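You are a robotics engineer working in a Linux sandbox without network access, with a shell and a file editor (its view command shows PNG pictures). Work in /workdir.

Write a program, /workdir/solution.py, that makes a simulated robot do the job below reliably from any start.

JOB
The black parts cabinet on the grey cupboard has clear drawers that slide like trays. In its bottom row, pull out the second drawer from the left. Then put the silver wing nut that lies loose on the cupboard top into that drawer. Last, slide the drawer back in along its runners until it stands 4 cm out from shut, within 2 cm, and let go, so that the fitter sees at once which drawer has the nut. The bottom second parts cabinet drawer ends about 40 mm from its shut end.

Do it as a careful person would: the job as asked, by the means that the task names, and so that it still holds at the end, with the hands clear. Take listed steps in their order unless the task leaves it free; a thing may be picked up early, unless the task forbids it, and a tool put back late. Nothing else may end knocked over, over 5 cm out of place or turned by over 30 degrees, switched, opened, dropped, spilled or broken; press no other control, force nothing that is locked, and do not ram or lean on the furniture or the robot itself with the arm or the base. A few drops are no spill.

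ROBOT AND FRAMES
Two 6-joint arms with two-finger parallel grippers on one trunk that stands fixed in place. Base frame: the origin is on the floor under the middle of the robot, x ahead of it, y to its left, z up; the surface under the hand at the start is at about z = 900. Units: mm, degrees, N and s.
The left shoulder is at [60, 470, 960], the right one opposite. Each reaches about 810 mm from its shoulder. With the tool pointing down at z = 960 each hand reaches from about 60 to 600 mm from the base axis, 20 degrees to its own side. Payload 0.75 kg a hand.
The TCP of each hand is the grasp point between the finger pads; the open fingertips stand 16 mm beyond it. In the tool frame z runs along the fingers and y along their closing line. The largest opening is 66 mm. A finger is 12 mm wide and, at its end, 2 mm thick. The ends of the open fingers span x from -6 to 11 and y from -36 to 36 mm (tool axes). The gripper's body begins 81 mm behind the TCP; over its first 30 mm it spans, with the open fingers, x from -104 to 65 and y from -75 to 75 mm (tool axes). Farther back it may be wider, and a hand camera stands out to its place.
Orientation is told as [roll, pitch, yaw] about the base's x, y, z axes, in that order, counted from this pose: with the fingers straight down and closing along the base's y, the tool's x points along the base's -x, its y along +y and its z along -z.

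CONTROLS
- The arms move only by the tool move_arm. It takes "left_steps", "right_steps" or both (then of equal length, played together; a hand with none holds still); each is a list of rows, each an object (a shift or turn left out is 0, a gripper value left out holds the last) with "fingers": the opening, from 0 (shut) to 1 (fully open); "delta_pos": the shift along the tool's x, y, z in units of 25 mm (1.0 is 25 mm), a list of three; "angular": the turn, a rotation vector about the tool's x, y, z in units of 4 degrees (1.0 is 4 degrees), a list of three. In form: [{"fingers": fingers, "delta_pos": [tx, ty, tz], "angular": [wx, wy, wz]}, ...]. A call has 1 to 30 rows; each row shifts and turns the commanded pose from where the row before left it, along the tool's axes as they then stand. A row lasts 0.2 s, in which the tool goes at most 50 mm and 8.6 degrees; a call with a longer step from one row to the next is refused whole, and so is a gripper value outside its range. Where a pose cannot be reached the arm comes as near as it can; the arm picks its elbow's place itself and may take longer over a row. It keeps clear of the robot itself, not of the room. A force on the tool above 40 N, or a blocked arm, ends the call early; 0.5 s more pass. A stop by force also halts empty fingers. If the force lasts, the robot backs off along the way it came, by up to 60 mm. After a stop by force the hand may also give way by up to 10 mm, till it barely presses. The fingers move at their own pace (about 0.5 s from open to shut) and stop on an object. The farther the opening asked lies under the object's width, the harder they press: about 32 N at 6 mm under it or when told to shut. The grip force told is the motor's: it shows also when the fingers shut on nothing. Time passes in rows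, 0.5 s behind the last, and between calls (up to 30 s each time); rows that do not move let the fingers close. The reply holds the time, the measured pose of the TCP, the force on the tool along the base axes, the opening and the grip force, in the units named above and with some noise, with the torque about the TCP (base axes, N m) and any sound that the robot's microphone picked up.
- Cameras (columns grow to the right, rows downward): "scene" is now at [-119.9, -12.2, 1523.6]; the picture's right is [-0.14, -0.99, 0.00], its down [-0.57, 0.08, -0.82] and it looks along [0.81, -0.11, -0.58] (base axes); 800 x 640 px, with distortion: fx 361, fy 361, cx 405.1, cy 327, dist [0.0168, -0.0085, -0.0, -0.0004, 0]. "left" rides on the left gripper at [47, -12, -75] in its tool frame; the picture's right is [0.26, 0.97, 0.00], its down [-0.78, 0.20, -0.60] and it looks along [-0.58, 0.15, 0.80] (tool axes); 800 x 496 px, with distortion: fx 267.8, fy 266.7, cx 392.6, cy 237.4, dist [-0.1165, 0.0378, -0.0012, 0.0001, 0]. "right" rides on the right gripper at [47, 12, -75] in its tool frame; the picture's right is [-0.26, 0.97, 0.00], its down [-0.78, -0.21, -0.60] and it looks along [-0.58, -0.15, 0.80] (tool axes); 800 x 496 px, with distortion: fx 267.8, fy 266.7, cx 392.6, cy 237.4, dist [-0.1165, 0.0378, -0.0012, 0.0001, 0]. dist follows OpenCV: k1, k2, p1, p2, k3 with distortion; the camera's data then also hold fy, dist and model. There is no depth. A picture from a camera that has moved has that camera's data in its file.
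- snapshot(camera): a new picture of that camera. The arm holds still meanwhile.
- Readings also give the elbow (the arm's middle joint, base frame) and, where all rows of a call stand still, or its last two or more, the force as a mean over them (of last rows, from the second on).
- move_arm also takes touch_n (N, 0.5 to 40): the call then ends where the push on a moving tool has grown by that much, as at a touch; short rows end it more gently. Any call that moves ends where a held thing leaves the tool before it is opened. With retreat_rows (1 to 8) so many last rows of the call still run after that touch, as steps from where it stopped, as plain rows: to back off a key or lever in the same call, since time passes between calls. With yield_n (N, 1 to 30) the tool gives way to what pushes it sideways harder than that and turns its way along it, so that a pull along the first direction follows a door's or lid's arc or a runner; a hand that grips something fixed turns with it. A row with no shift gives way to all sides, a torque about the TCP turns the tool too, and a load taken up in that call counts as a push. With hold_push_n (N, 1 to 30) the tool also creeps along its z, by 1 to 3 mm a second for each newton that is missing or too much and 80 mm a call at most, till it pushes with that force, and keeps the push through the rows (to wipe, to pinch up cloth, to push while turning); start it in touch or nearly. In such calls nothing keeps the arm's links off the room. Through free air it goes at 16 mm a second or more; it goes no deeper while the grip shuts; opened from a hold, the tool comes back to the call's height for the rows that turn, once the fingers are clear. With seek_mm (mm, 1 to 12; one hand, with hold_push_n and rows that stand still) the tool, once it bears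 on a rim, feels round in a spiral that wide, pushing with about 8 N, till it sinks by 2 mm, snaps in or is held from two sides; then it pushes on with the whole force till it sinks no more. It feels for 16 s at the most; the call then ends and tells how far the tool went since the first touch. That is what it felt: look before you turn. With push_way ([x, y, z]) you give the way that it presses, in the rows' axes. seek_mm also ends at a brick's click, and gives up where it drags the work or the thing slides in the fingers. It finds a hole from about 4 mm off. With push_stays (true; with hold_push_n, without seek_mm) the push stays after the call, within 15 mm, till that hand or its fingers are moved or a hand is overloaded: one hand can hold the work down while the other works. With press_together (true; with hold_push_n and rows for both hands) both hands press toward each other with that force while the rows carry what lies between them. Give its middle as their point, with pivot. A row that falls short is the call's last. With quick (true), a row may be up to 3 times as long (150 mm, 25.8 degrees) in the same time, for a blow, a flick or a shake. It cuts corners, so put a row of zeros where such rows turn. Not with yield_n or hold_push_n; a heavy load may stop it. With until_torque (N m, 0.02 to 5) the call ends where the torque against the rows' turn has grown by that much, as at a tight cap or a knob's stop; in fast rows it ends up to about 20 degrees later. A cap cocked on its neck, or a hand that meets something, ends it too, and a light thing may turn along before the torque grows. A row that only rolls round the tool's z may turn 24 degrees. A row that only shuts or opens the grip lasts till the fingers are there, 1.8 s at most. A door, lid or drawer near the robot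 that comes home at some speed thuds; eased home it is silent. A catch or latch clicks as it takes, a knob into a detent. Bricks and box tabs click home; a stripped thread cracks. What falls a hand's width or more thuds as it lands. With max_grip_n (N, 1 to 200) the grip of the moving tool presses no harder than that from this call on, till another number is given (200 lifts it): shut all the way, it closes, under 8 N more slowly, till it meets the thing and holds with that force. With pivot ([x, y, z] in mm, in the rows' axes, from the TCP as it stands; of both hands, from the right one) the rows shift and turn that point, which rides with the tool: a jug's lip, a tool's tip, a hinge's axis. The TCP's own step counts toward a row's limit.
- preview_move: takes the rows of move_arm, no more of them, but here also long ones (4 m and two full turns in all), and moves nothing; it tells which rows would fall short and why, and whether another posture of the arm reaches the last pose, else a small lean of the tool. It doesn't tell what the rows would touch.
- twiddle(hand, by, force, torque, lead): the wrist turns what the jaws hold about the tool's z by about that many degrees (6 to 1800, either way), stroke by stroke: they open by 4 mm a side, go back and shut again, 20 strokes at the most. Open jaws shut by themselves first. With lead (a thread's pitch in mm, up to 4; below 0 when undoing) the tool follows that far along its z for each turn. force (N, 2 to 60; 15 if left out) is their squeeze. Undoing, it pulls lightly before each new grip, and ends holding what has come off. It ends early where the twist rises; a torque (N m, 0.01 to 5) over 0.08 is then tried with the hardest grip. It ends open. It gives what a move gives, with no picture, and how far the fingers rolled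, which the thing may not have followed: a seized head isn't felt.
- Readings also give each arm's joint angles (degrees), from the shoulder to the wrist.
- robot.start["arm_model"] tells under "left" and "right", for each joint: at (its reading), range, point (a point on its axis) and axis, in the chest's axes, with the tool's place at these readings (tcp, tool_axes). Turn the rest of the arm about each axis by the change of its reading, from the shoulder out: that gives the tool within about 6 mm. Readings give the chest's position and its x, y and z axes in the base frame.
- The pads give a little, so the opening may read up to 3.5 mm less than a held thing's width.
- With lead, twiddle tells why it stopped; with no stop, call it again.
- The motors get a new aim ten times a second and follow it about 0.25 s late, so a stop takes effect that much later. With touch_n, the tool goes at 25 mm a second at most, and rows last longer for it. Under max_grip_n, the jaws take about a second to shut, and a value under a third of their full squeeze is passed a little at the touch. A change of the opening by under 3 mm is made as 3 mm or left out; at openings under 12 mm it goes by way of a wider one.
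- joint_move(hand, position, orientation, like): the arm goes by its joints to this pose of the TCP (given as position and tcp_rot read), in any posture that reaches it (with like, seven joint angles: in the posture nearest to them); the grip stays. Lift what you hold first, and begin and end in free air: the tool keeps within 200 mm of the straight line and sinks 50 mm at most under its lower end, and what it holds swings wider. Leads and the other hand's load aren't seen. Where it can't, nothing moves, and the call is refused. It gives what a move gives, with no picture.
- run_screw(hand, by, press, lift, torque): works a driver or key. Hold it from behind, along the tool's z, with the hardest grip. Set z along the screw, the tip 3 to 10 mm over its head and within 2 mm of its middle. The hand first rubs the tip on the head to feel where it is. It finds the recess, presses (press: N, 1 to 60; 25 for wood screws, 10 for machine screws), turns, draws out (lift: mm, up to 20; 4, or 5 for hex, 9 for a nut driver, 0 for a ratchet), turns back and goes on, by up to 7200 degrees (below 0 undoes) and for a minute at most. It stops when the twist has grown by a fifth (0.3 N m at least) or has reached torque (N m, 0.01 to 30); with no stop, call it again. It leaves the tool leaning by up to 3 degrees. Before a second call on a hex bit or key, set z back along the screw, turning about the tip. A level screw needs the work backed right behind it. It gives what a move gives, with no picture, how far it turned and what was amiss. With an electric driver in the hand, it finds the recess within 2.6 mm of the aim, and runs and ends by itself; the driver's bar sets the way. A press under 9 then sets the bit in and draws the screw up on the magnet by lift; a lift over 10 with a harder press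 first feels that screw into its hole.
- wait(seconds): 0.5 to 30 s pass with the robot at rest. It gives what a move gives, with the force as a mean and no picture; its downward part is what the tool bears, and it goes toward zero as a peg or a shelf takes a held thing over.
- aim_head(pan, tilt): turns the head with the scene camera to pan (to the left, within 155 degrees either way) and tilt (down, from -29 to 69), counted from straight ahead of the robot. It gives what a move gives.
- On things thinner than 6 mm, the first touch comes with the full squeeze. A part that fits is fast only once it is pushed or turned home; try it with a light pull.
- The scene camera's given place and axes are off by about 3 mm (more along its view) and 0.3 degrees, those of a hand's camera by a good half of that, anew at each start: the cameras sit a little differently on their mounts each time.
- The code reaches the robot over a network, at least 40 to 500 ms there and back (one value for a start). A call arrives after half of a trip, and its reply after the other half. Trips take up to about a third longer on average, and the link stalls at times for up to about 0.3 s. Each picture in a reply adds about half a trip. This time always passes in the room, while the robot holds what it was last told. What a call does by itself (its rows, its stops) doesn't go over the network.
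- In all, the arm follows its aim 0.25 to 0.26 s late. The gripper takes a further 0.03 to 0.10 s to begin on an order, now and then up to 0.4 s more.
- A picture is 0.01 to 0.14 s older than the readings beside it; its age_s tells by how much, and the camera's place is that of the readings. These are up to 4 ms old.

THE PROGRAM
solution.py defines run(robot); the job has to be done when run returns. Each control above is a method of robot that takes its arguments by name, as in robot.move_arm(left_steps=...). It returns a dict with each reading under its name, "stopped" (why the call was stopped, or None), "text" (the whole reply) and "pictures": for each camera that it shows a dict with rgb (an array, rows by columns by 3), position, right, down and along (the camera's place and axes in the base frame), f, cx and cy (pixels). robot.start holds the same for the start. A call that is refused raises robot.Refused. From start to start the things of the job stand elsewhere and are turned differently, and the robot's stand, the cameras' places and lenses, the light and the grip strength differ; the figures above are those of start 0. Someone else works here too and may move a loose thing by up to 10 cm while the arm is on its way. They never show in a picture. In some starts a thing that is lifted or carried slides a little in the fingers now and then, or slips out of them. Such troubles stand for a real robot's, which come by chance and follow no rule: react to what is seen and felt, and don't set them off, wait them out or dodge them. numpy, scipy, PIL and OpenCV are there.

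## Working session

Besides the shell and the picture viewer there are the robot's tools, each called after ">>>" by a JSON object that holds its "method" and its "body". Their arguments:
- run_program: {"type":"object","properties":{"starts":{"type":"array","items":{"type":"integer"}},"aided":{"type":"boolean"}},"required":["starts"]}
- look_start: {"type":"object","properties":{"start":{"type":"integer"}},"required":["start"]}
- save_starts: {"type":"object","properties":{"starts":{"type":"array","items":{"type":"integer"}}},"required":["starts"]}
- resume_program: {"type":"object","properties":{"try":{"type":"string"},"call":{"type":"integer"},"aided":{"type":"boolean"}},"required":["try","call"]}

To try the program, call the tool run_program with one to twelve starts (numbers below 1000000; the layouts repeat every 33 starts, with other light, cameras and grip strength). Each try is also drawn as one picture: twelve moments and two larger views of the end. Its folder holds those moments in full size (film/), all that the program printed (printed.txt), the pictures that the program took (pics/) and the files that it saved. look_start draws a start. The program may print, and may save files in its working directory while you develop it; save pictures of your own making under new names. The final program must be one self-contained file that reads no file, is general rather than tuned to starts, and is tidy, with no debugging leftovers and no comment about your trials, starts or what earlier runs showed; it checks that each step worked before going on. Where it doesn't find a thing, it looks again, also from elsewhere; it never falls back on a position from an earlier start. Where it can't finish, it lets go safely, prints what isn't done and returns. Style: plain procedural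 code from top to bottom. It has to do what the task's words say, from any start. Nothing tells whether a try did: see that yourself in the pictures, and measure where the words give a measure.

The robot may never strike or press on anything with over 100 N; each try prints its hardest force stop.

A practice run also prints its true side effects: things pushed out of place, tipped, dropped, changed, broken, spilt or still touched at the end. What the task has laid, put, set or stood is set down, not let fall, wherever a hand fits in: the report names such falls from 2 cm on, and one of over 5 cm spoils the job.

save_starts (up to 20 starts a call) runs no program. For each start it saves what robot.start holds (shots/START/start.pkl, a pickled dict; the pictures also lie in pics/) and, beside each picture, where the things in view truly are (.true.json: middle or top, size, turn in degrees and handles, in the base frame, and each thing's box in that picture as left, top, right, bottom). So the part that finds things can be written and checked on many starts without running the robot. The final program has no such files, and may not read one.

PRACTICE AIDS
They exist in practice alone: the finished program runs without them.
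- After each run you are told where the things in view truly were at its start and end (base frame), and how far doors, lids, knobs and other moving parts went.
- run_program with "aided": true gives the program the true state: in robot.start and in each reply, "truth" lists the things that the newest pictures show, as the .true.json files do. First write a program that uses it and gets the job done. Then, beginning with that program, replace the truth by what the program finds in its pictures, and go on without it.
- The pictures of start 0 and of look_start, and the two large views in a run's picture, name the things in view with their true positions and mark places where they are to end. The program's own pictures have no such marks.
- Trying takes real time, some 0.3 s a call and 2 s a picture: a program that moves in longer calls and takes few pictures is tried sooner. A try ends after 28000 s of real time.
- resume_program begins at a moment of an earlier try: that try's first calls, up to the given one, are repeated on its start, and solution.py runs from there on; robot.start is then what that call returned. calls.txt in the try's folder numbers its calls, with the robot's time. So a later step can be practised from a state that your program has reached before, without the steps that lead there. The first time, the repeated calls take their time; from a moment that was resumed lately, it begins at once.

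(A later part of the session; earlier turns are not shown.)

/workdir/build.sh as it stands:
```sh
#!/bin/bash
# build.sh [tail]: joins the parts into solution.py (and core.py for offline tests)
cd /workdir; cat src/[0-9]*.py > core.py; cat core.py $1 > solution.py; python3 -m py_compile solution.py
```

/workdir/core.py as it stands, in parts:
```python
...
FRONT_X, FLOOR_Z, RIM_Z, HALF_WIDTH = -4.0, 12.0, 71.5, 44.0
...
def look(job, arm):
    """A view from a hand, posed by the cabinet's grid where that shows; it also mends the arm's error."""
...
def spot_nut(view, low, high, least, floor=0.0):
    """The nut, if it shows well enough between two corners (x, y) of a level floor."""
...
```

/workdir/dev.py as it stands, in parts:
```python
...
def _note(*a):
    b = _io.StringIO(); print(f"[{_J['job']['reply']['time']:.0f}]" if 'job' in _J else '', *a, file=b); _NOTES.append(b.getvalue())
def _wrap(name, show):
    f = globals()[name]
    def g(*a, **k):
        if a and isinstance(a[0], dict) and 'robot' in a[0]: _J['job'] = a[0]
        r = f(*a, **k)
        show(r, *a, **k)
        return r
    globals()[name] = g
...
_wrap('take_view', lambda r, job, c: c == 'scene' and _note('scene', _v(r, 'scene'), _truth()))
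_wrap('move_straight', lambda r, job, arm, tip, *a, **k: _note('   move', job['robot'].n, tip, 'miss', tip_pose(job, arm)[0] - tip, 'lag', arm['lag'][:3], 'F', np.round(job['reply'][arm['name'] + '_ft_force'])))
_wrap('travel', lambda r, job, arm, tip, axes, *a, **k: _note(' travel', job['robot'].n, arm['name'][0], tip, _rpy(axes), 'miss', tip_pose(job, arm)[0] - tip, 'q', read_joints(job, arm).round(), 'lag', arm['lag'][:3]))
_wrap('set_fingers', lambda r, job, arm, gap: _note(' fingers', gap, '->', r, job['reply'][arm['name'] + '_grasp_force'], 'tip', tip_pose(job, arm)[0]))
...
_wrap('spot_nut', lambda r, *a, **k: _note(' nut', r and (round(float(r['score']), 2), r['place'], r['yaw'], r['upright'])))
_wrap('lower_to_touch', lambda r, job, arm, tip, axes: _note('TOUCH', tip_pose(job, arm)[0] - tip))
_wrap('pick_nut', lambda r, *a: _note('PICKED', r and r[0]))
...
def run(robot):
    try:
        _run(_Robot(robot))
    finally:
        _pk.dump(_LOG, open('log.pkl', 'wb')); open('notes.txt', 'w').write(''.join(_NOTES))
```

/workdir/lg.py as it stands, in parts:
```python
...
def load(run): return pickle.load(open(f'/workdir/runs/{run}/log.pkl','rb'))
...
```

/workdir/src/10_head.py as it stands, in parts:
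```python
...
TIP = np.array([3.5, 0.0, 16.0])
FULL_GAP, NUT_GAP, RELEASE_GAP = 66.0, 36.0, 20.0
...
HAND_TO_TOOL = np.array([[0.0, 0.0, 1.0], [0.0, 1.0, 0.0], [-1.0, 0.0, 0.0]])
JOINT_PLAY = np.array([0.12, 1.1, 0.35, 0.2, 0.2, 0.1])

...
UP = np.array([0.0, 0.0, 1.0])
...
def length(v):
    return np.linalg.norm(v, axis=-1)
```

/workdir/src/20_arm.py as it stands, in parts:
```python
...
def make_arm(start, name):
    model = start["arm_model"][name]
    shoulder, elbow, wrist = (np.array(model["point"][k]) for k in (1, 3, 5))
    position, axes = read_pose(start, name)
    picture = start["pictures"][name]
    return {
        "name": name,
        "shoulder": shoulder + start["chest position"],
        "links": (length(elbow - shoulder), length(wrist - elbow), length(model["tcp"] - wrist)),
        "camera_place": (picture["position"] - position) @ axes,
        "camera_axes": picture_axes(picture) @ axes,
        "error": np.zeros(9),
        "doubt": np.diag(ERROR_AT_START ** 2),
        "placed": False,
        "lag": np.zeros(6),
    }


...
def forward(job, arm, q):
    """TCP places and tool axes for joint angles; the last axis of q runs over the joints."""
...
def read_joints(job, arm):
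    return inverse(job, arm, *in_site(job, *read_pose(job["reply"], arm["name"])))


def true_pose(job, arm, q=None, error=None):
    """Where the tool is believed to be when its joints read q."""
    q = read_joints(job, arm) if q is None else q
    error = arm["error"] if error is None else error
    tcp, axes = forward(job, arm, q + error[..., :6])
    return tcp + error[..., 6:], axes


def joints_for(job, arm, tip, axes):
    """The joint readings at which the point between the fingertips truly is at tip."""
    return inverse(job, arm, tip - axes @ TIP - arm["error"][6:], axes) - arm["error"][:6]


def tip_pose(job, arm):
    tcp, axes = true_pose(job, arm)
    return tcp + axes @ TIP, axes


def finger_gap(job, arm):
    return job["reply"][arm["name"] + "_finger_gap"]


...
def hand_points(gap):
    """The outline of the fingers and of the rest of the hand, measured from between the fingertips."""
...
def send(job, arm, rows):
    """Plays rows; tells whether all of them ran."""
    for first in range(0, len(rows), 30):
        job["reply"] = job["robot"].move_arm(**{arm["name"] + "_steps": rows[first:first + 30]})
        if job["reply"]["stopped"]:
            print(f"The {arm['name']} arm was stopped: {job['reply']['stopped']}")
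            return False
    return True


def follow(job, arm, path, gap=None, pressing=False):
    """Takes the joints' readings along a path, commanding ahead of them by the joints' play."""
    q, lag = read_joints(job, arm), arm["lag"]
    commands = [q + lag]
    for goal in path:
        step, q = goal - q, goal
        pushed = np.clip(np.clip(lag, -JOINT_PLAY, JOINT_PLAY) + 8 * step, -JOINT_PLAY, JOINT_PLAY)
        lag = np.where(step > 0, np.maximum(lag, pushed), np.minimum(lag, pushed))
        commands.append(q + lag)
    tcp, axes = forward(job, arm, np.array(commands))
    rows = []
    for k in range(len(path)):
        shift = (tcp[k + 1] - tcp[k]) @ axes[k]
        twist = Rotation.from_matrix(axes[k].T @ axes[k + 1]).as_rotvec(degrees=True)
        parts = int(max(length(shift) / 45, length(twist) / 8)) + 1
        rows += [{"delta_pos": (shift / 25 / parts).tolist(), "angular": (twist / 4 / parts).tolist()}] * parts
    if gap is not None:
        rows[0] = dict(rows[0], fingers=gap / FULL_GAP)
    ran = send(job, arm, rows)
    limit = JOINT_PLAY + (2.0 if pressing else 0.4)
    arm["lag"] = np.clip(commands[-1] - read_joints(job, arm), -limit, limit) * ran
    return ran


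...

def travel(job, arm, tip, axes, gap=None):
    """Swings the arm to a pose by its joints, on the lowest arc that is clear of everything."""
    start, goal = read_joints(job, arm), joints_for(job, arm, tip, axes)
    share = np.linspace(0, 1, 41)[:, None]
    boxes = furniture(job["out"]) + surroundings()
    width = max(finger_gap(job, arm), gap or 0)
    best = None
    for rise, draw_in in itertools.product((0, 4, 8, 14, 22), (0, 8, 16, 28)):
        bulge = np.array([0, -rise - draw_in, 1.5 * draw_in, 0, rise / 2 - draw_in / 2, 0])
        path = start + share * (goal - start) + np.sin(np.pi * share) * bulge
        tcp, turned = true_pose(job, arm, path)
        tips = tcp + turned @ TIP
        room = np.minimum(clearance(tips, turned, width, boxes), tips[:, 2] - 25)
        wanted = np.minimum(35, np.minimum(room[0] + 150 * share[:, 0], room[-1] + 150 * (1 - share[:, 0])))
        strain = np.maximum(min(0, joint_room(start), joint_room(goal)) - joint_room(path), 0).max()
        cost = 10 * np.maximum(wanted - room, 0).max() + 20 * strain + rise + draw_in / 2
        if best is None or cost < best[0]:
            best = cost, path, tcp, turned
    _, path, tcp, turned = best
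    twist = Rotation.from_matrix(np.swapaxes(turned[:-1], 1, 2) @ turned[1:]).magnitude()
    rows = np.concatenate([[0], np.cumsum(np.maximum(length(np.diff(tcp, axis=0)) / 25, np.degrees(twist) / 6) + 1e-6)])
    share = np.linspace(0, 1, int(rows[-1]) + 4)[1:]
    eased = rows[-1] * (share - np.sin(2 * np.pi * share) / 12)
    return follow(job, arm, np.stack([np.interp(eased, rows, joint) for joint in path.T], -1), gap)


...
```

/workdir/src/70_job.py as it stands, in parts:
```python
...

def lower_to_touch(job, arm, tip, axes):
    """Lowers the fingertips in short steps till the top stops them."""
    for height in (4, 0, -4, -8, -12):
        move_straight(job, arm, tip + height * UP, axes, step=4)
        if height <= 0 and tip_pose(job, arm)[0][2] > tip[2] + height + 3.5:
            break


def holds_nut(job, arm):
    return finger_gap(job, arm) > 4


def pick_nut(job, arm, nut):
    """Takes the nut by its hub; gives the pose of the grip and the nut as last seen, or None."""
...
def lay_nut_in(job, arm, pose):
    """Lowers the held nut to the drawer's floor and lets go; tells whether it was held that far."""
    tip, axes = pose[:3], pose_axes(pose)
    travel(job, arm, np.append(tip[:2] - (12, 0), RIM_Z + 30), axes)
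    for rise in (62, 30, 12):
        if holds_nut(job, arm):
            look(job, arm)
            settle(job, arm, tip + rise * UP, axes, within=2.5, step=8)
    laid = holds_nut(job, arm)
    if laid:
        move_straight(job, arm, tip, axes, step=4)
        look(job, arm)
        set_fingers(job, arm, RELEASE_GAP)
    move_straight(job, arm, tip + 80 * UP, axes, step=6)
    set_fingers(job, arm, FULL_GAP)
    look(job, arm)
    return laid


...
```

```bash
cd /workdir && ls runs && cat runs/008_start9/notes.txt | cut -c1-190 | head -120; python3 -c "
import json;t=json.load(open('shots/0/pics/000_scene.true.json'));print(json.dumps(t)[:2500])" 2>/dev/null || ls shots/0 shots/0/pics
```

```text
002_start1
004_start1
005_start1
005_start3
005_start9
006_start41
006_start42
007_start0
008_start0
008_start9
009_start0
009_start1
[3]    move 1 [ 259.9  469.9 1155. ] miss [-2.3  1.9 -1.8] lag [-0.5 -0.4 -0.5] F [10. -1.  9.]
[6]    move 2 [ 259.9 -470.1 1155. ] miss [-1.6 -2.9  2. ] lag [ 0.5 -0.3 -0.4] F [7. 0. 3.]
[8] scene 0  Tout 0.0 Tnut [442. -56. 910.] y122.0 t0
[8] CABINET [575.2  21.6 900.2] 0.25
[12] scene 1  Tout 0.0 Tnut [-133.2  -77.6    9.8] y122.0 t0
[12]  nut (0.88, array([-127.4,  -73.7,    5. ]), 120, True)
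[22]  travel 7 l [-210.   50.  150.] [  0. -45. -26.] miss [-3.6 -2.7 -3.9] q [-64. -75.  85.  36.  48. -54.] lag [0.3 0.6 0.3]
[22] look 2 l 130 tip [-212.2   40.8  153.1] gap 66.0  Tout 0.0 Tnut [-133.2  -77.6    9.8] y122.0 t0
[26]  travel 9 l [-127.4  -73.7   62. ] [  0. -32. -59.] miss [-0.6 -0.9 -8.1] q [-53. -37.  38.  -4.  60.   3.] lag [ 0.5 -0.   0.5]
[26] look 3 l 42 tip [-127.8  -74.5   54. ] gap 36.0  Tout 0.0 Tnut [-133.2  -77.6    9.8] y122.0 t0
[26]  nut (0.8, array([-126.8,  -77. ,    5. ]), 120, True)
[28]    move 11 [-126.8  -77.    28. ] miss [ 0.7 -1.2 -6.6] lag [ 0.4 -0.1  0.8] F [-4.  4.  3.]
[29]    move 12 [-126.8  -77.    28. ] miss [-2.7 -1.7 -9.5] lag [ 0.4 -1.5  0.8] F [ 16. -19.   2.]
[30]    move 13 [-126.8  -77.    28. ] miss [-2.1 -0.6 -8.3] lag [ 0.5 -1.5  0.6] F [ 18. -23.   0.]
[31]    move 14 [-126.8  -77.    28. ] miss [-0.4 -0.4  1.5] lag [ 0.5 -1.5  0.8] F [ 2. -4. -7.]
[31] look 4 l 38 tip [-127.5  -77.3   29.3] gap 36.0  Tout 0.0 Tnut [-133.2  -77.6    9.8] y122.0 t0
[31]  nut (0.82, array([-128.5,  -76.5,    5. ]), 126, True)
[34]    move 16 [-128.5  -76.5    6. ] miss [ 3.2 -0.9  7.2] lag [0.4 0.2 0.8] F [  9. -12.   4.]
[36]    move 17 [-128.5  -76.5    2. ] miss [-1.8 -1.9  3.4] lag [0.2 1.5 0.6] F [-2.  3.  6.]
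[37]    move 18 [-128.5  -76.5   -2. ] miss [-1.5 -2.1  7.2] lag [0.4 1.5 0.5] F [ 4. -6. 14.]
[37] TOUCH [-1.5 -2.1  3.2]
[39]  fingers 0 -> 11.6 33.0 tip [-131.9  -80.2    5.1]
[40]    move 20 [-128.5  -76.5   42. ] miss [ 2.4  3.3 -7.5] lag [ 0.2 -1.4 -0.8] F [-0.  1. -8.]
[40] PICKED [-128.5  -76.5    2.     0.   -31.5  -58.7]
[45]  travel 21 l [-208.7   99.7   42. ] [  0. -32. -11.] miss [ 0.3 -2.   4.8] q [-59. -70.  93.  30.  50. -68.] lag [ 0.2 -0.9  0.3]
[45] look 5 l 44 tip [-211.2   97.3   44.4] gap 11.6  Tout 0.0 Tnut [-218.2   95.4   49.8] y169.0 t1
[47]    move 23 [-208.7   99.7   16. ] miss [ 1.1 -0.7  1.7] lag [0.3 1.2 0.3] F [-2.  2.  4.]
[49]    move 24 [-208.7   99.7    6. ] miss [2.5 0.7 0.9] lag [0.2 1.1 0.4] F [ 1. -1.  6.]
[50]    move 25 [-208.7   99.7    2. ] miss [ 1.3 -0.7  2.4] lag [-0.1  1.3  0.6] F [ 3. -3. 11.]
[51]    move 26 [-208.7   99.7   -2. ] miss [ 2.3 -1.6  6.1] lag [0.1 1.5 0.8] F [ 0. -3. 15.]
[51] TOUCH [ 2.3 -1.6  2.1]
[53]  fingers 36.0 -> 35.2 0.0 tip [-209.3   92.8    4.5]
[55]    move 28 [-209.3   92.8   54.5] miss [ 0.   3.6 -2.6] lag [-0.3 -1.2 -0.5] F [ 1.  0. -9.]
[55] ASIDE [-208.7   99.7    2.     0.   -31.5  -11.1   -1.2  -11.1   -8.5]
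[61]  travel 29 l [-313.3  449.7  254.8] [ 0.  0. -0.] miss [-2.5  1.7  2.1] q [   2. -104.   82.   -2.  114.   -1.] lag [-0.5  1.3 -0.2]
[62] scene 6  Tout 0.0 Tnut [-213.2   95.4    9.8] y170.0 t0
[62]  nut (0.86, array([-208.5,   97.8,    5. ]), 168, True)
[74]  travel 33 l [-60.    0.   63.5] [  0. -58.   0.] miss [-5.1 -2.2 -9.2] q [-59. -39.  54.  60.  58. -89.] lag [ 0.1  0.3 -0.5]
[74] look 7 l 72 tip [-64.9   2.   53.7] gap 65.6  Tout 0.0 Tnut [-213.2   95.4    9.8] y170.0 t0
[76]    move 35 [-34.    0.   43.5] miss [-1.1 -0.7 -7. ] lag [ 0.2  0.5 -0.6] F [-13.  18.   1.]
[77]    move 36 [-34.    0.   43.5] miss [-0.1  0.  -6.3] lag [ 0.3 -1.5 -0.4] F [ 10. -12.  -5.]
[78]    move 37 [-34.    0.   43.5] miss [-0.5  0.9 -5.3] lag [ 0.4 -1.5  0.3] F [ 15. -21.  -5.]
[79]    move 38 [-34.    0.   43.5] miss [-0.6 -0.2  1. ] lag [ 0.4 -1.2 -0.4] F [  9. -17.  -4.]
[79] look 8 l 44 tip [-34.6  -0.1  44.6] gap 65.6  Tout 0.0 Tnut [-213.2   95.4    9.8] y170.0 t0
[82]    move 40 [-10.    0.   43.5] miss [-0.4  2.2 -0.7] lag [ 0.3  1.3 -0.6] F [-15.  20.   1.]
[83]  fingers 40.0 -> 55.2 33.0 tip [-10.6   0.2  42.5]
[88]    move 42 [-135.     0.2   42.5] miss [ 1.5  1.6 -0. ] lag [-0.4 -1.1  0.6] F [ 11. -16.  -6.]
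[88] look 9 l 68 tip [-134.1    1.2   43.8] gap 55.2  Tout 124.4 Tnut [-213.2   95.4    9.8] y170.0 t0
[90]  fingers 66.0 -> 66.0 0.1 tip [-136.7    1.9   44.8]
[92]    move 45 [-171.7    1.9   56.8] miss [ 0.1 -0.4  2.5] lag [-0.2 -1.1  0.7] F [  7. -19.  -4.]
[92] SLID 125.0 124.1
[99]  travel 46 l [-313.3  449.7  254.8] [ 0.  0. -0.] miss [ 0.9  5.2 -2.9] q [   3. -104.   83.   -2.  113.   -1.] lag [-0.5  0.9  0.2]
[100] scene 10  Tout 124.4 Tnut [-213.2   95.4    9.8] y170.0 t0
[100]  nut (0.86, array([-208.5,   97.8,    5. ]), 168, True)
[110]  travel 49 l [-208.5   97.8   62. ] [  0. -15. -12.] miss [-0.8 -2.6 -3.2] q [-54. -63.  77.  12.  67. -50.] lag [ 0.2  0.5 -0.1]
[110] look 11 l 41 tip [-208.4   95.3   58.3] gap 36.0  Tout 124.4 Tnut [-213.2   95.4    9.8] y170.0 t0
[110]  nut (0.83, array([-206.3,   97.8,    5. ]), 168, True)
[112]    move 51 [-206.3   97.8   28. ] miss [-0.7 -1.6 -1.9] lag [0.4 0.6 0.7] F [ 1. -2.  5.]
[113]    move 52 [-206.3   97.8   28. ] miss [-0.3 -1.2 -3.5] lag [ 0.5 -1.5  0.8] F [  9. -13.  -0.]
[114]    move 53 [-206.3   97.8   28. ] miss [-0.   1.5 -1.3] lag [ 0.4 -1.5  0.5] F [ 11. -15.  -1.]
[114] look 12 l 30 tip [-205.6   99.3   25.6] gap 36.0  Tout 124.4 Tnut [-213.2   95.4    9.8] y170.0 t0
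[114]  nut (0.86, array([-205.8,   98.8,    5. ]), 168, True)
[117]    move 55 [-205.8   98.8    6. ] miss [-0.2 -0.6 -1.3] lag [0.2 0.8 0.8] F [ 2. -1.  9.]
[118]    move 56 [-205.8   98.8    2. ] miss [ 0.  -0.9  2.7] lag [0.5 0.7 0.8] F [ 2. -5. 13.]
[120]    move 57 [-205.8   98.8   -2. ] miss [ 0.1 -0.9  6.4] lag [0.5 1.5 0.8] F [-1. -4. 22.]
[120] TOUCH [ 0.1 -0.9  2.4]
[120] STOPPED 58 stopped in row 1 (left hand): the force on the tool passed its limit at 40 N (the readings are from after the stop); the commanded pose is now the measured one
[120]  fingers 0 -> 22.4 0.1 tip [-205.1   98.1    4.3]
[122]  fingers 36.0 -> 36.4 0.1 tip [-204.7   98.3    4.4]
[124]    move 60 [-205.8   98.8   52. ] miss [-1.5 -4.3 11.7] lag [ 0.3 -0.4  0.7] F [ 1.  1. -9.]
[124] PICKED None
[129]  travel 61 l [-313.3  449.7  254.8] [ 0.  0. -0.] miss [-0.4  4.   4.7] q [   3. -104.   81.   -3.  114.   -0.] lag [-0.5  1.1  0.8]
[130] scene 13  Tout 124.4 Tnut [-212.2   95.4    9.8] y169.0 t0
[130]  nut (0.84, array([-207.2,   97.5,    5. ]), 168, True)
[140]  travel 64 l [-207.2   97.5   62. ] [  0. -15. -12.] miss [-2.6 -3.4 -0.4] q [-54. -63.  76.  12.  68. -50.] lag [0.4 0.6 0.3]
[140] look 14 l 40 tip [-209.8   94.2   62.1] gap 36.4  Tout 124.4 Tnut [-212.2   95.4    9.8] y169.0 t0
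[140]  nut (0.82, array([-206.5,   98.5,    5. ]), 168, True)
[142]    move 66 [-206.5   98.5   28. ] miss [ 0.2 -3.7 -0.4] lag [0.5 0.7 0.8] F [ 0. -3.  6.]
[143]    move 67 [-206.5   98.5   28. ] miss [-0.2  0.5 -3. ] lag [ 0.5 -1.5  0.8] F [ 10. -14.  -2.]
[144]    move 68 [-206.5   98.5   28. ] miss [-1.7 -0.1 -0.3] lag [ 0.3 -1.5  0.7] F [ 10. -14.  -0.]
[144] look 15 l 29 tip [-207.9   98.5   26.8] gap 36.4  Tout 124.4 Tnut [-212.2   95.4    9.8] y169.0 t0
[144]  nut (0.84, array([-207.,   99.,    5.]), 168, True)
[147]    move 70 [-207.   99.    6.] miss [-0.7 -0.9 -1.9] lag [0.4 0.7 0.8] F [ 0. -1.  8.]
[148]    move 71 [-207.   99.    2.] miss [-0.5 -1.1  1.9] lag [ 0.5 -0.3  0.8] F [  6. -12.   8.]
[149]    move 72 [-207.   99.   -2.] miss [-0.4 -1.2  5.9] lag [0.5 1.5 0.5] F [ 0. -6. 20.]
[149] TOUCH [-0.4 -1.2  1.9]
[151]  fingers 0 -> 11.6 33.2 tip [-206.8   97.8    3.9]
[153]    move 74 [-207.   99.   42.] miss [ 1.1  3.2 -6.1] lag [ 0.3 -1.5 -0.6] F [ -0.   0. -10.]
[153] PICKED [-207.    99.     2.     0.2  -15.5  -11.6]
[157]  travel 75 l [-65.1  -7.6 101.5] [ -7. -35.   2.] miss [ 1.7  1.3 -7.7] q [-52. -35.  29.  23.  73. -58.] lag [0.1 0.1 0.2]
[157] look 16 l 40 tip [-62.9  -5.3  92.8] gap 11.6  Tout 124.4 Tnut [-72.2  -7.6  98.8] y-180.0 t18
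[159]    move 77 [-53.1  -7.6  84.7] miss [ 0.1 -1.3 -9.8] lag [ 0.2 -0.6  0.8] F [-19.  22.  -5.]
[160]    move 78 [-53.1  -7.6  84.7] miss [  1.5  -1.9 -16.4] lag [ 0.1 -1.5  0.8] F [ 10. -13.  -1.]
[162]    move 79 [-53.1  -7.6  84.7] miss [-1.8 -0.5 -4.4] lag [ 0.  -1.5  0.1] F [ 10. -10.  -3.]
[163]    move 80 [-53.1  -7.6  84.7] miss [-0.8 -0.5  1.8] lag [ 0.3 -1.4 -0.3] F [ 13. -17.   0.]
[163] look 17 l 38 tip [-54.   -8.   86.7] gap 11.6  Tout 124.4 Tnut [-64.2  -9.6  93.8] y180.0 t19
[165]    move 82 [-53.1  -7.6  52.7] miss [ 0.6 -0.4  5.9] lag [0.3 0.2 0.3] F [ 10. -13.   6.]
[166]    move 83 [-53.1  -7.6  52.7] miss [ 0.2 -0.7  1.4] lag [ 0.   1.2 -0.2] F [-4.  7.  2.]
[166] look 18 l 28 tip [-52.3  -8.3  53.6] gap 11.6  Tout 124.4 Tnut [-63.2 -10.6  59.8] y-180.0 t19
[169]    move 85 [-53.1  -7.6  34.7] miss [ 0.6 -1.8  0.7] lag [0.  1.  0.8] F [ 3. -4.  6.]
[170]    move 86 [-53.1  -7.6  22.7] miss [-1.   0.4 -5.3] lag [ 0.2  1.2 -0.5] F [ 6. -7.  5.]
[170] look 19 l 6 tip [-54.1  -7.2  17.5] gap 11.6  Tout 124.4 Tnut [-64.2  -9.6  23.8] y179.0 t19
[173]  fingers 20.0 -> 19.6 0.0 tip [-54.1  -6.8  17.1]
[177]    move 89 [-53.1  -7.6 102.7] miss [0.6 0.5 3.2] lag [0.2 0.9 0.4] F [-19.  24.  -9.]
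[178]  fingers 66.0 -> 66.0 0.1 tip [-52.2  -7.8 100. ]
[178] look 20 l 48 tip [-52.6  -7.7  98.9] gap 66.0  Tout 124.4 Tnut [-61.2 -10.6  20.8] y180.0 t0
[178] LAID True [-53.1  -7.6  22.7  -7.5 -34.5   1.6]
[182]  travel 92 l [-184.1    0.    63.5] [  0. -58.   0.] miss [0.1 0.3 7.9] q [ -72.  -50.   72.   64.   66. -105.] lag [0.1 1.5 0.3]
[182] look 21 l 87 tip [-183.3    1.9   74.6] gap 66.0  Tout 124.4 Tnut [-61.2 -10.6  20.8] y180.0 t0
[184]    move 94 [-158.1    0.    43.5] miss [ 0.1 -1.9  1.1] lag [ 0.3  1.3 -0.2] F [-8. 16.  2.]
[186]    move 95 [-158.1    0.    43.5] miss [ 1.5 -0.8 -1.2] lag [ 0.2 -0.8  0.5] F [  6. -17.  -4.]
[186]    move 96 [-158.1    0.    43.5] miss [0.1 0.6 0.1] lag [-0.1 -1.2  0.5] F [  8. -14.  -5.]
[186] look 22 l 81 tip [-158.4    0.6   44.8] gap 66.0  Tout 124.4 Tnut [-61.2 -10.6  20.8] y180.0 t0
[189]    move 98 [-134.1    0.    43.5] miss [-0.9 -0.4  4.7] lag [ 0.4  1.3 -0.1] F [-8. 16.  2.]
[190]    move 99 [-134.1    0.    43.5] miss [ 0.4 -1.8  1. ] lag [0.4 1.1 0.8] F [-2.  2.  4.]
[192]  fingers 40.0 -> 55.2 33.5 tip [-129.7    2.1   44. ]
[195]    move 101 [-50.    2.1  44. ] miss [-1.8 -0.7  0. ] lag [ 0.5  1.3 -0.5] F [-14.  20.  -1.]
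[195] look 23 l 49 tip [-52.3   1.3  41.6] gap 55.2  Tout 41.9 Tnut [ 20.8 -10.6  20.8] y180.0 t0
[197]    move 103 [-50.    1.3  41.6] miss [-0.1 -0.1  0.4] lag [ 0.4  1.5 -0.6] F [-10.  13.   2.]
[197] look 24 l 45 tip [-49.8   1.2  41.9] gap 55.2  Tout 39.8 Tnut [ 23.8 -10.6  20.8] y180.0 t0
{"time_s": 0.0, "things": [{"name": "bottom second parts cabinet drawer", "centre": [638.0, 68.0, 929.0], "handles": [[555.0, 68.0, 944.0]], "moves": "slides", "axis": [-1.0, 0.0, 0.0], "now": 0.0, "shut_open": [0.0, 125.0], "box": [315, 353, 355, 376]}, {"name": "wing nut", "centre": [317.0, -85.0, 910.0], "size": [38.0, 12.0, 19.0], "yaw": -71.0, "tilt": 0, "foot_top_z": [900.0, 919.0], "box": [404, 444, 422, 458]}, {"name": "bottom second parts cabinet drawer inside", "top": [640.0, 68.0, 912.0], "size": [83.0, 145.0], "yaw": -90.0}, {"name": "washer", "centre": [614.0, 162.0, 1132.0], "size": [24.0, 24.0, 3.0], "yaw": -76.0, "tilt": 0, "foot_top_z": [1131.0, 1133.0], "box": [277, 285, 288, 291]}, {"name": "nut", "centre": [614.0, 169.0, 1062.0], "size": [19.0, 16.0, 8.0], "yaw": -57.0, "tilt": 0, "foot_top_z": [1058.0, 1066.0], "box": [281, 311, 289, 318]}, {"name": "nut", "centre": [614.0, 72.0, 1135.0], "size": [19.0, 16.0, 8.0], "yaw": -74.0, "tilt": 0, "foot_top_z": [1131.0, 1139.0]}, {"name": "washer", "centre": [615.0, -126.0, 1132.0], "size": [24.0, 24.0, 3.0], "yaw": -70.0, "tilt": 0, "foot_top_z": [1131.0, 1133.0]}, {"name": "top left parts cabinet drawer", "centre": [638.0, 166.0, 1148.0], "handles": [[555.0, 166.0, 1163.0]], "moves": "slides", "axis": [-1.0, 0.0, 0.0], "now": 0.0, "shut_open": [0.0, 125.0], "box": [249, 271, 300, 302]}, {"name": "second left parts cabinet drawer", "centre": [638.0, 166.0, 1075.0], "handles": [[555.0, 166.0, 1090.0]], "moves": "slides",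 "axis": [-1.0, 0.0, 0.0], "now": 0.0, "shut_open": [0.0, 125.0], "box": [258, 303, 305, 329]}, {"name": "top second parts cabinet drawer", "centre": [638.0, 68.0, 1148.0], "handles": [[555.0, 68.0, 1163.0]], "moves": "slides", "axis": [-1.0, 0.0, 0.0], "now": 0.0, "shut_open": [0.0, 125.0], "box": [299, 269, 346, 299]}, {"name": "top third parts cabinet drawer", "centre": [638.0, -29.0, 1148.0], "handles": [[555.0, -29.0, 1163.0]], "moves": "slides", "axis": [-1.0, 0.0, 0.0], "now": 0.0, "shut_open": [0.0, 125.0], "box": [347, 266, 386, 296]}, {"name": "top right parts cabinet drawer", "centre": [638.0, -125.0, 1148.0], "handles": [[555.0, -126.0, 1163.0]], "moves": "slides", "axis": [-1.0, 0.0, 0.0], "now": 0.0, "shut_open": [0.0, 125.0]}, {"name": "washer", "centre": [659.0, 167.0, 1132.0], "size": [24.0, 24.0, 3.0], "yaw": -64.0, "tilt": 0, "foot_top_z": [1131.0, 1133.0], "box": [278, 276, 288, 281]}, {"name": "second second parts cabinet drawer", "centre": [638.0, 68.0, 10
```

```bash
cd /workdir && rm -f pics/z.png && python3 lg.py 008_start9 2 0.8 17 19 20w 21 && python3 -c "
from lg import *
for run,ks in (('008_start9',(20,21,22)),('008_start0',range(8,16))):
    L=load(run)
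    for k in ks:
        if k>=len(L): break
        tag,v,j=L[k]
        if tag=='scene': continue
        v['grey']=cv2.cvtColor(np.asarray(v['rgb'],np.uint8),cv2.COLOR_RGB2GRAY).astype(np.float32); v['shown']=v['shown'].astype(np.float32)
        print(run,k,j['out'],v['place'].round(),spot_nut(v,np.array([-j['out']+5,-35]),np.array([-10,35]),0.1,FLOOR_Z))
"
```

```text
008_start9 20 124.10935963584333 [-141.  -10.  150.] {'score': 0.7946799397468567, 'place': array([-53.41340943,  -7.97899813,  17.        ]), 'yaw': 0, 'upright': True}
008_start9 21 124.10935963584333 [-284.  -11.   84.] {'score': np.float32(0.317131), 'place': array([-46.54068997,  -6.08777864,  17.        ]), 'yaw': 174, 'upright': True}
008_start9 22 124.10935963584333 [-259.  -12.   56.] {'score': np.float32(0.1450073), 'place': array([-6.97431693, -5.62909941, 17.        ]), 'yaw': 0, 'upright': True}
008_start0 8 124.04925493932046 [-288.  -88.   94.] None
008_start0 9 124.04925493932046 [-144.  -11.  143.] {'score': np.float32(0.15320082), 'place': array([-74.95724707,  35.08795552,  17.        ]), 'yaw': 0, 'upright': True}
008_start0 10 124.04925493932046 [-140.  -12.  135.] {'score': np.float32(0.1666377), 'place': array([-75.87821809,  34.60667096,  17.        ]), 'yaw': 0, 'upright': True}
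008_start0 11 124.04925493932046 [-139.  -11.  102.] {'score': np.float32(0.468422), 'place': array([-102.44887175,   29.79264649,   17.        ]), 'yaw': 90, 'upright': True}
008_start0 12 124.04925493932046 [-139.  -12.   72.] {'score': np.float32(0.11144213), 'place': array([-117.29467874,   49.95729572,   17.        ]), 'yaw': 84, 'upright': True}
008_start0 13 124.04925493932046 [-141.  -13.  151.] {'score': 0.778903067111969, 'place': array([-59.40045038,   5.76875591,  17.        ]), 'yaw': 0, 'upright': True}
008_start0 14 124.04925493932046 [-281.  -10.   75.] {'score': np.float32(0.42113268), 'place': array([-52.32534474,   8.36170787,  17.        ]), 'yaw': 174, 'upright': True}
008_start0 15 124.04925493932046 [-260.  -12.   55.] {'score': 0.6360232830047607, 'place': array([-45.05846434,   9.5407519 ,  17.        ]), 'yaw': 174, 'upright': True}
```

View /workdir/pics/z.png

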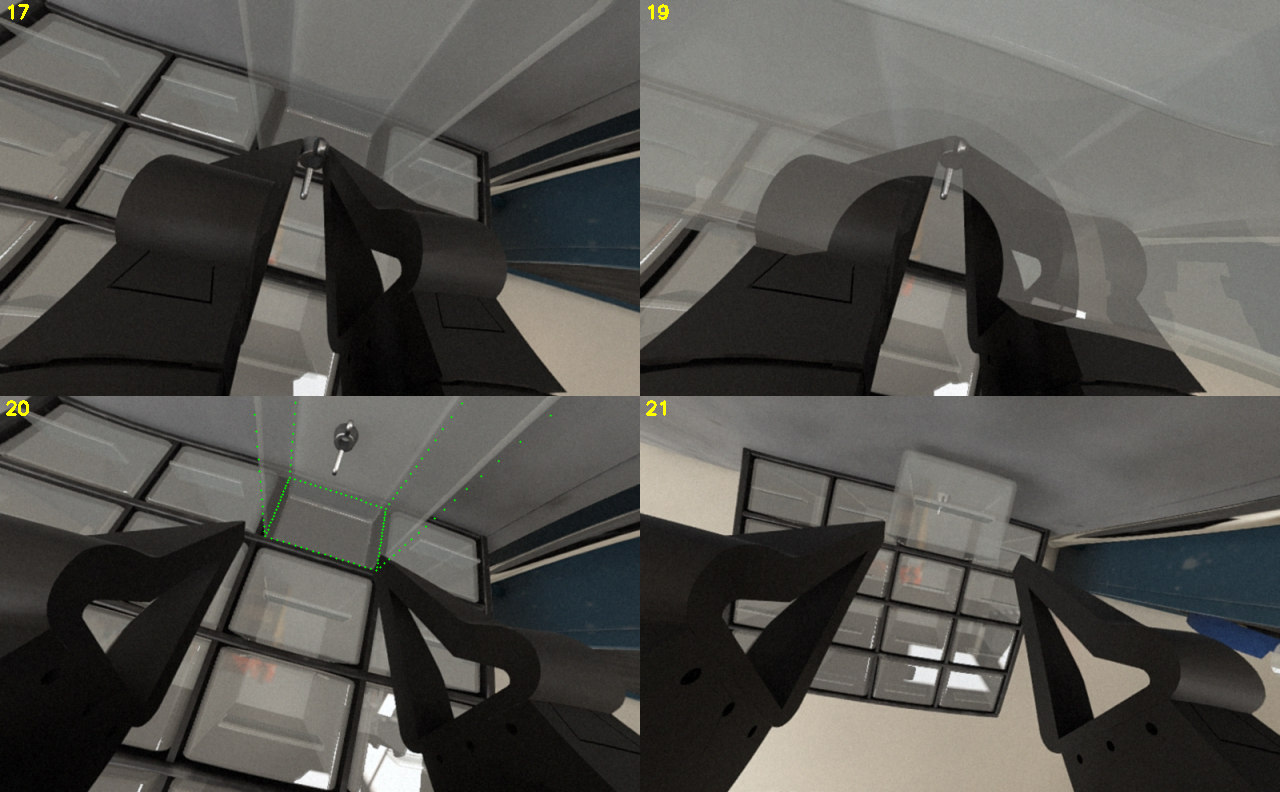

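```bash
cd /workdir && python3 - <<'EOF'
import re
p='src/20_arm.py'; s=open(p).read()
a=s.index('def follow('); b=s.index('def travel(')
new='''def joint_play(q):
    """How far a moving joint trails its command; the shoulder's share grows as the arm stretches."""
    stretch = np.cos(np.radians(q[1])) + np.cos(np.radians(q[1] + q[2]))
    return JOINT_PLAY * (1, max(stretch, 1), 1, 1, 1, 1)


def follow(job, arm, path, gap=None):
    """Takes the joints' readings along a path, commanding ahead of them by the joints' play."""
    q = read_joints(job, arm)
    commands = [q + arm["lead"] * joint_play(q)]
    for goal in path:
        arm["lead"], q = np.clip(arm["lead"] + 25 * (goal - q), -1, 1), goal
        commands.append(q + arm["lead"] * joint_play(q))
    tcp, axes = forward(job, arm, np.array(commands))
    rows = []
    for k in range(len(path)):
        shift = (tcp[k + 1] - tcp[k]) @ axes[k]
        twist = Rotation.from_matrix(axes[k].T @ axes[k + 1]).as_rotvec(degrees=True)
        parts = int(max(length(shift) / 45, length(twist) / 8)) + 1
        rows += [{"delta_pos": (shift / 25 / parts).tolist(), "angular": (twist / 4 / parts).tolist()}] * parts
    if gap is not None:
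        rows[0] = dict(rows[0], fingers=gap / FULL_GAP)
    return send(job, arm, rows)


def move_straight(job, arm, tip, axes, step=12.0):
    """Moves the fingertips along a line, by so many mm a row."""
    tip_now, axes_now = tip_pose(job, arm)
    twist = Rotation.from_matrix(axes_now.T @ axes).as_rotvec()
    count = int(max(length(tip - tip_now) / step, np.degrees(length(twist)) / 4)) + 1
    share = np.arange(1, count + 1)[:, None] / count
    return follow(job, arm, joints_for(job, arm, tip_now + share * (tip - tip_now),
                                       axes_now @ Rotation.from_rotvec(share * twist).as_matrix()))


def nudge(job, arm, tip, axes):
    """Takes out a small miss, sparing those joints whose play would spoil more than their step mends."""
    q = read_joints(job, arm)
    tcp, turned = true_pose(job, arm, q + 0.01 * np.eye(7, 6, -1))
    twists = Rotation.from_matrix(turned @ axes.T).as_rotvec(degrees=True)
    misses = np.concatenate([tcp + turned @ TIP - tip, 0.8 * twists], -1)
    miss, slopes = misses[0], (misses[1:] - misses[0]) / 0.01
    choices = []
    for used in itertools.product((0, 1), repeat=6):
        part = slopes * np.array(used)[:, None]
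        step = -np.linalg.solve(part @ part.T + 0.2 * np.eye(6), part @ miss)
        unsure = used * joint_play(q) * np.where(step * arm["lead"] < 0, 0.3, 0.06) * length(slopes)
        choices.append((np.hypot(length(miss + step @ slopes), length(unsure)), step))
    return follow(job, arm, [q + min(choices, key=lambda choice: choice[0])[1]])


def settle(job, arm, tip, axes, within=1.5, step=12.0):
    """Moves straight to a pose and takes out what friction leaves, but doesn't push on against a hindrance."""
    ran, in_vain = True, 0.0
    if length(tip_pose(job, arm)[0] - tip) > 10:
        ran = move_straight(job, arm, tip, axes, step)
    for _ in range(6):
        before = tip_pose(job, arm)[0]
        if not ran or length(before - tip) < within or in_vain > 8:
            break
        ran = nudge(job, arm, tip, axes)
        in_vain += max(length(before - tip) - length(tip_pose(job, arm)[0] - before), 0)
    return length(tip_pose(job, arm)[0] - tip)


'''
s=s[:a]+new+s[b:]
s=s.replace('"lag": np.zeros(6),','"lead": np.zeros(6),')
s=s.replace('''was stopped: {job['reply']['stopped']}")
''','''was stopped: {job['reply']['stopped']}")
            arm["lead"] = np.zeros(6)
''')
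open(p,'w').write(s)
p='src/10_head.py'; s=open(p).read()
s=s.replace('JOINT_PLAY = np.array([0.12, 1.1, 0.35, 0.2, 0.2, 0.1])','JOINT_PLAY = np.array([0.15, 0.7, 0.25, 0.2, 0.2, 0.1])')
open(p,'w').write(s)
p='src/70_job.py'; s=open(p).read()
a=s.index('def lower_to_touch('); b=s.index('def holds_nut(')
s=s[:a]+'''def lower_to_touch(job, arm, tip, axes):
    """Lowers the fingertips in short steps till the top stops them, and takes the pressure off."""
    settle(job, arm, tip + 8 * UP, axes, within=4, step=6)
    height, pressed = tip_pose(job, arm)[0][2], 0.0
    while pressed < (4 if height < tip[2] + 6 else 10) and height > tip[2] - 5:
        if not nudge(job, arm, np.append(tip[:2], height - 2.5), axes):
            return
        before, height = height, tip_pose(job, arm)[0][2]
        pressed = max(pressed + 2.5 - (before - height), 0)
    send(job, arm, [{"delta_pos": (0.7 * pressed * UP @ axes / 25).tolist()}])


'''+s[b:]
s=s.replace('''        move_straight(job, arm, tip, axes, step=4)
        look(job, arm)
''','''        settle(job, arm, tip, axes, within=2.5, step=4)
        look(job, arm)
''')
open(p,'w').write(s)

p='dev.py'; s=open(p).read()
s=s.replace("'lag', arm['lag'][:3], 'F'","'lead', arm['lead'][:3].round(), 'F'").replace(", 'lag', arm['lag'][:3]))","))")
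s=s.replace("_wrap('travel',","""_wrap('nudge', lambda r, job, arm, tip, *a, **k: _note('     nudge', job['robot'].n, 'miss', tip_pose(job, arm)[0] - tip, 'lead', arm['lead'][:3].round(), 'F', np.round(job['reply'][arm['name'] + '_ft_force'])))
_FOL, _follow = [], follow
def follow(job, arm, path, gap=None):
    q0, l0 = read_joints(job, arm), arm['lead'].copy()
    r = _follow(job, arm, path, gap)
    _FOL.append(dict(arm=arm['name'], by=_sys._getframe(1).f_code.co_name, n=job['robot'].n, q0=q0, l0=l0, path=np.array(path), q1=read_joints(job, arm), l1=arm['lead'].copy(), ran=r, gap=finger_gap(job, arm)))
    return r
_wrap('travel',""")
s=s.replace("_pk.dump(_LOG, open('log.pkl', 'wb'));","_pk.dump(_LOG, open('log.pkl', 'wb')); _pk.dump(_FOL, open('fol.pkl', 'wb'));")
s=s.replace("_note('TOUCH', tip_pose(job, arm)[0] - tip))","_note('TOUCH', tip_pose(job, arm)[0] - tip, 'corner', (tip_pose(job, arm)[0] + hand_points(finger_gap(job, arm))[0] @ tip_pose(job, arm)[1].T)[:, 2].min().round(1)))")
open(p,'w').write(s)
EOF
./build.sh dev.py; grep -n "pressing\|\"lag\"" src/*.py
```

```text
(no output)
```

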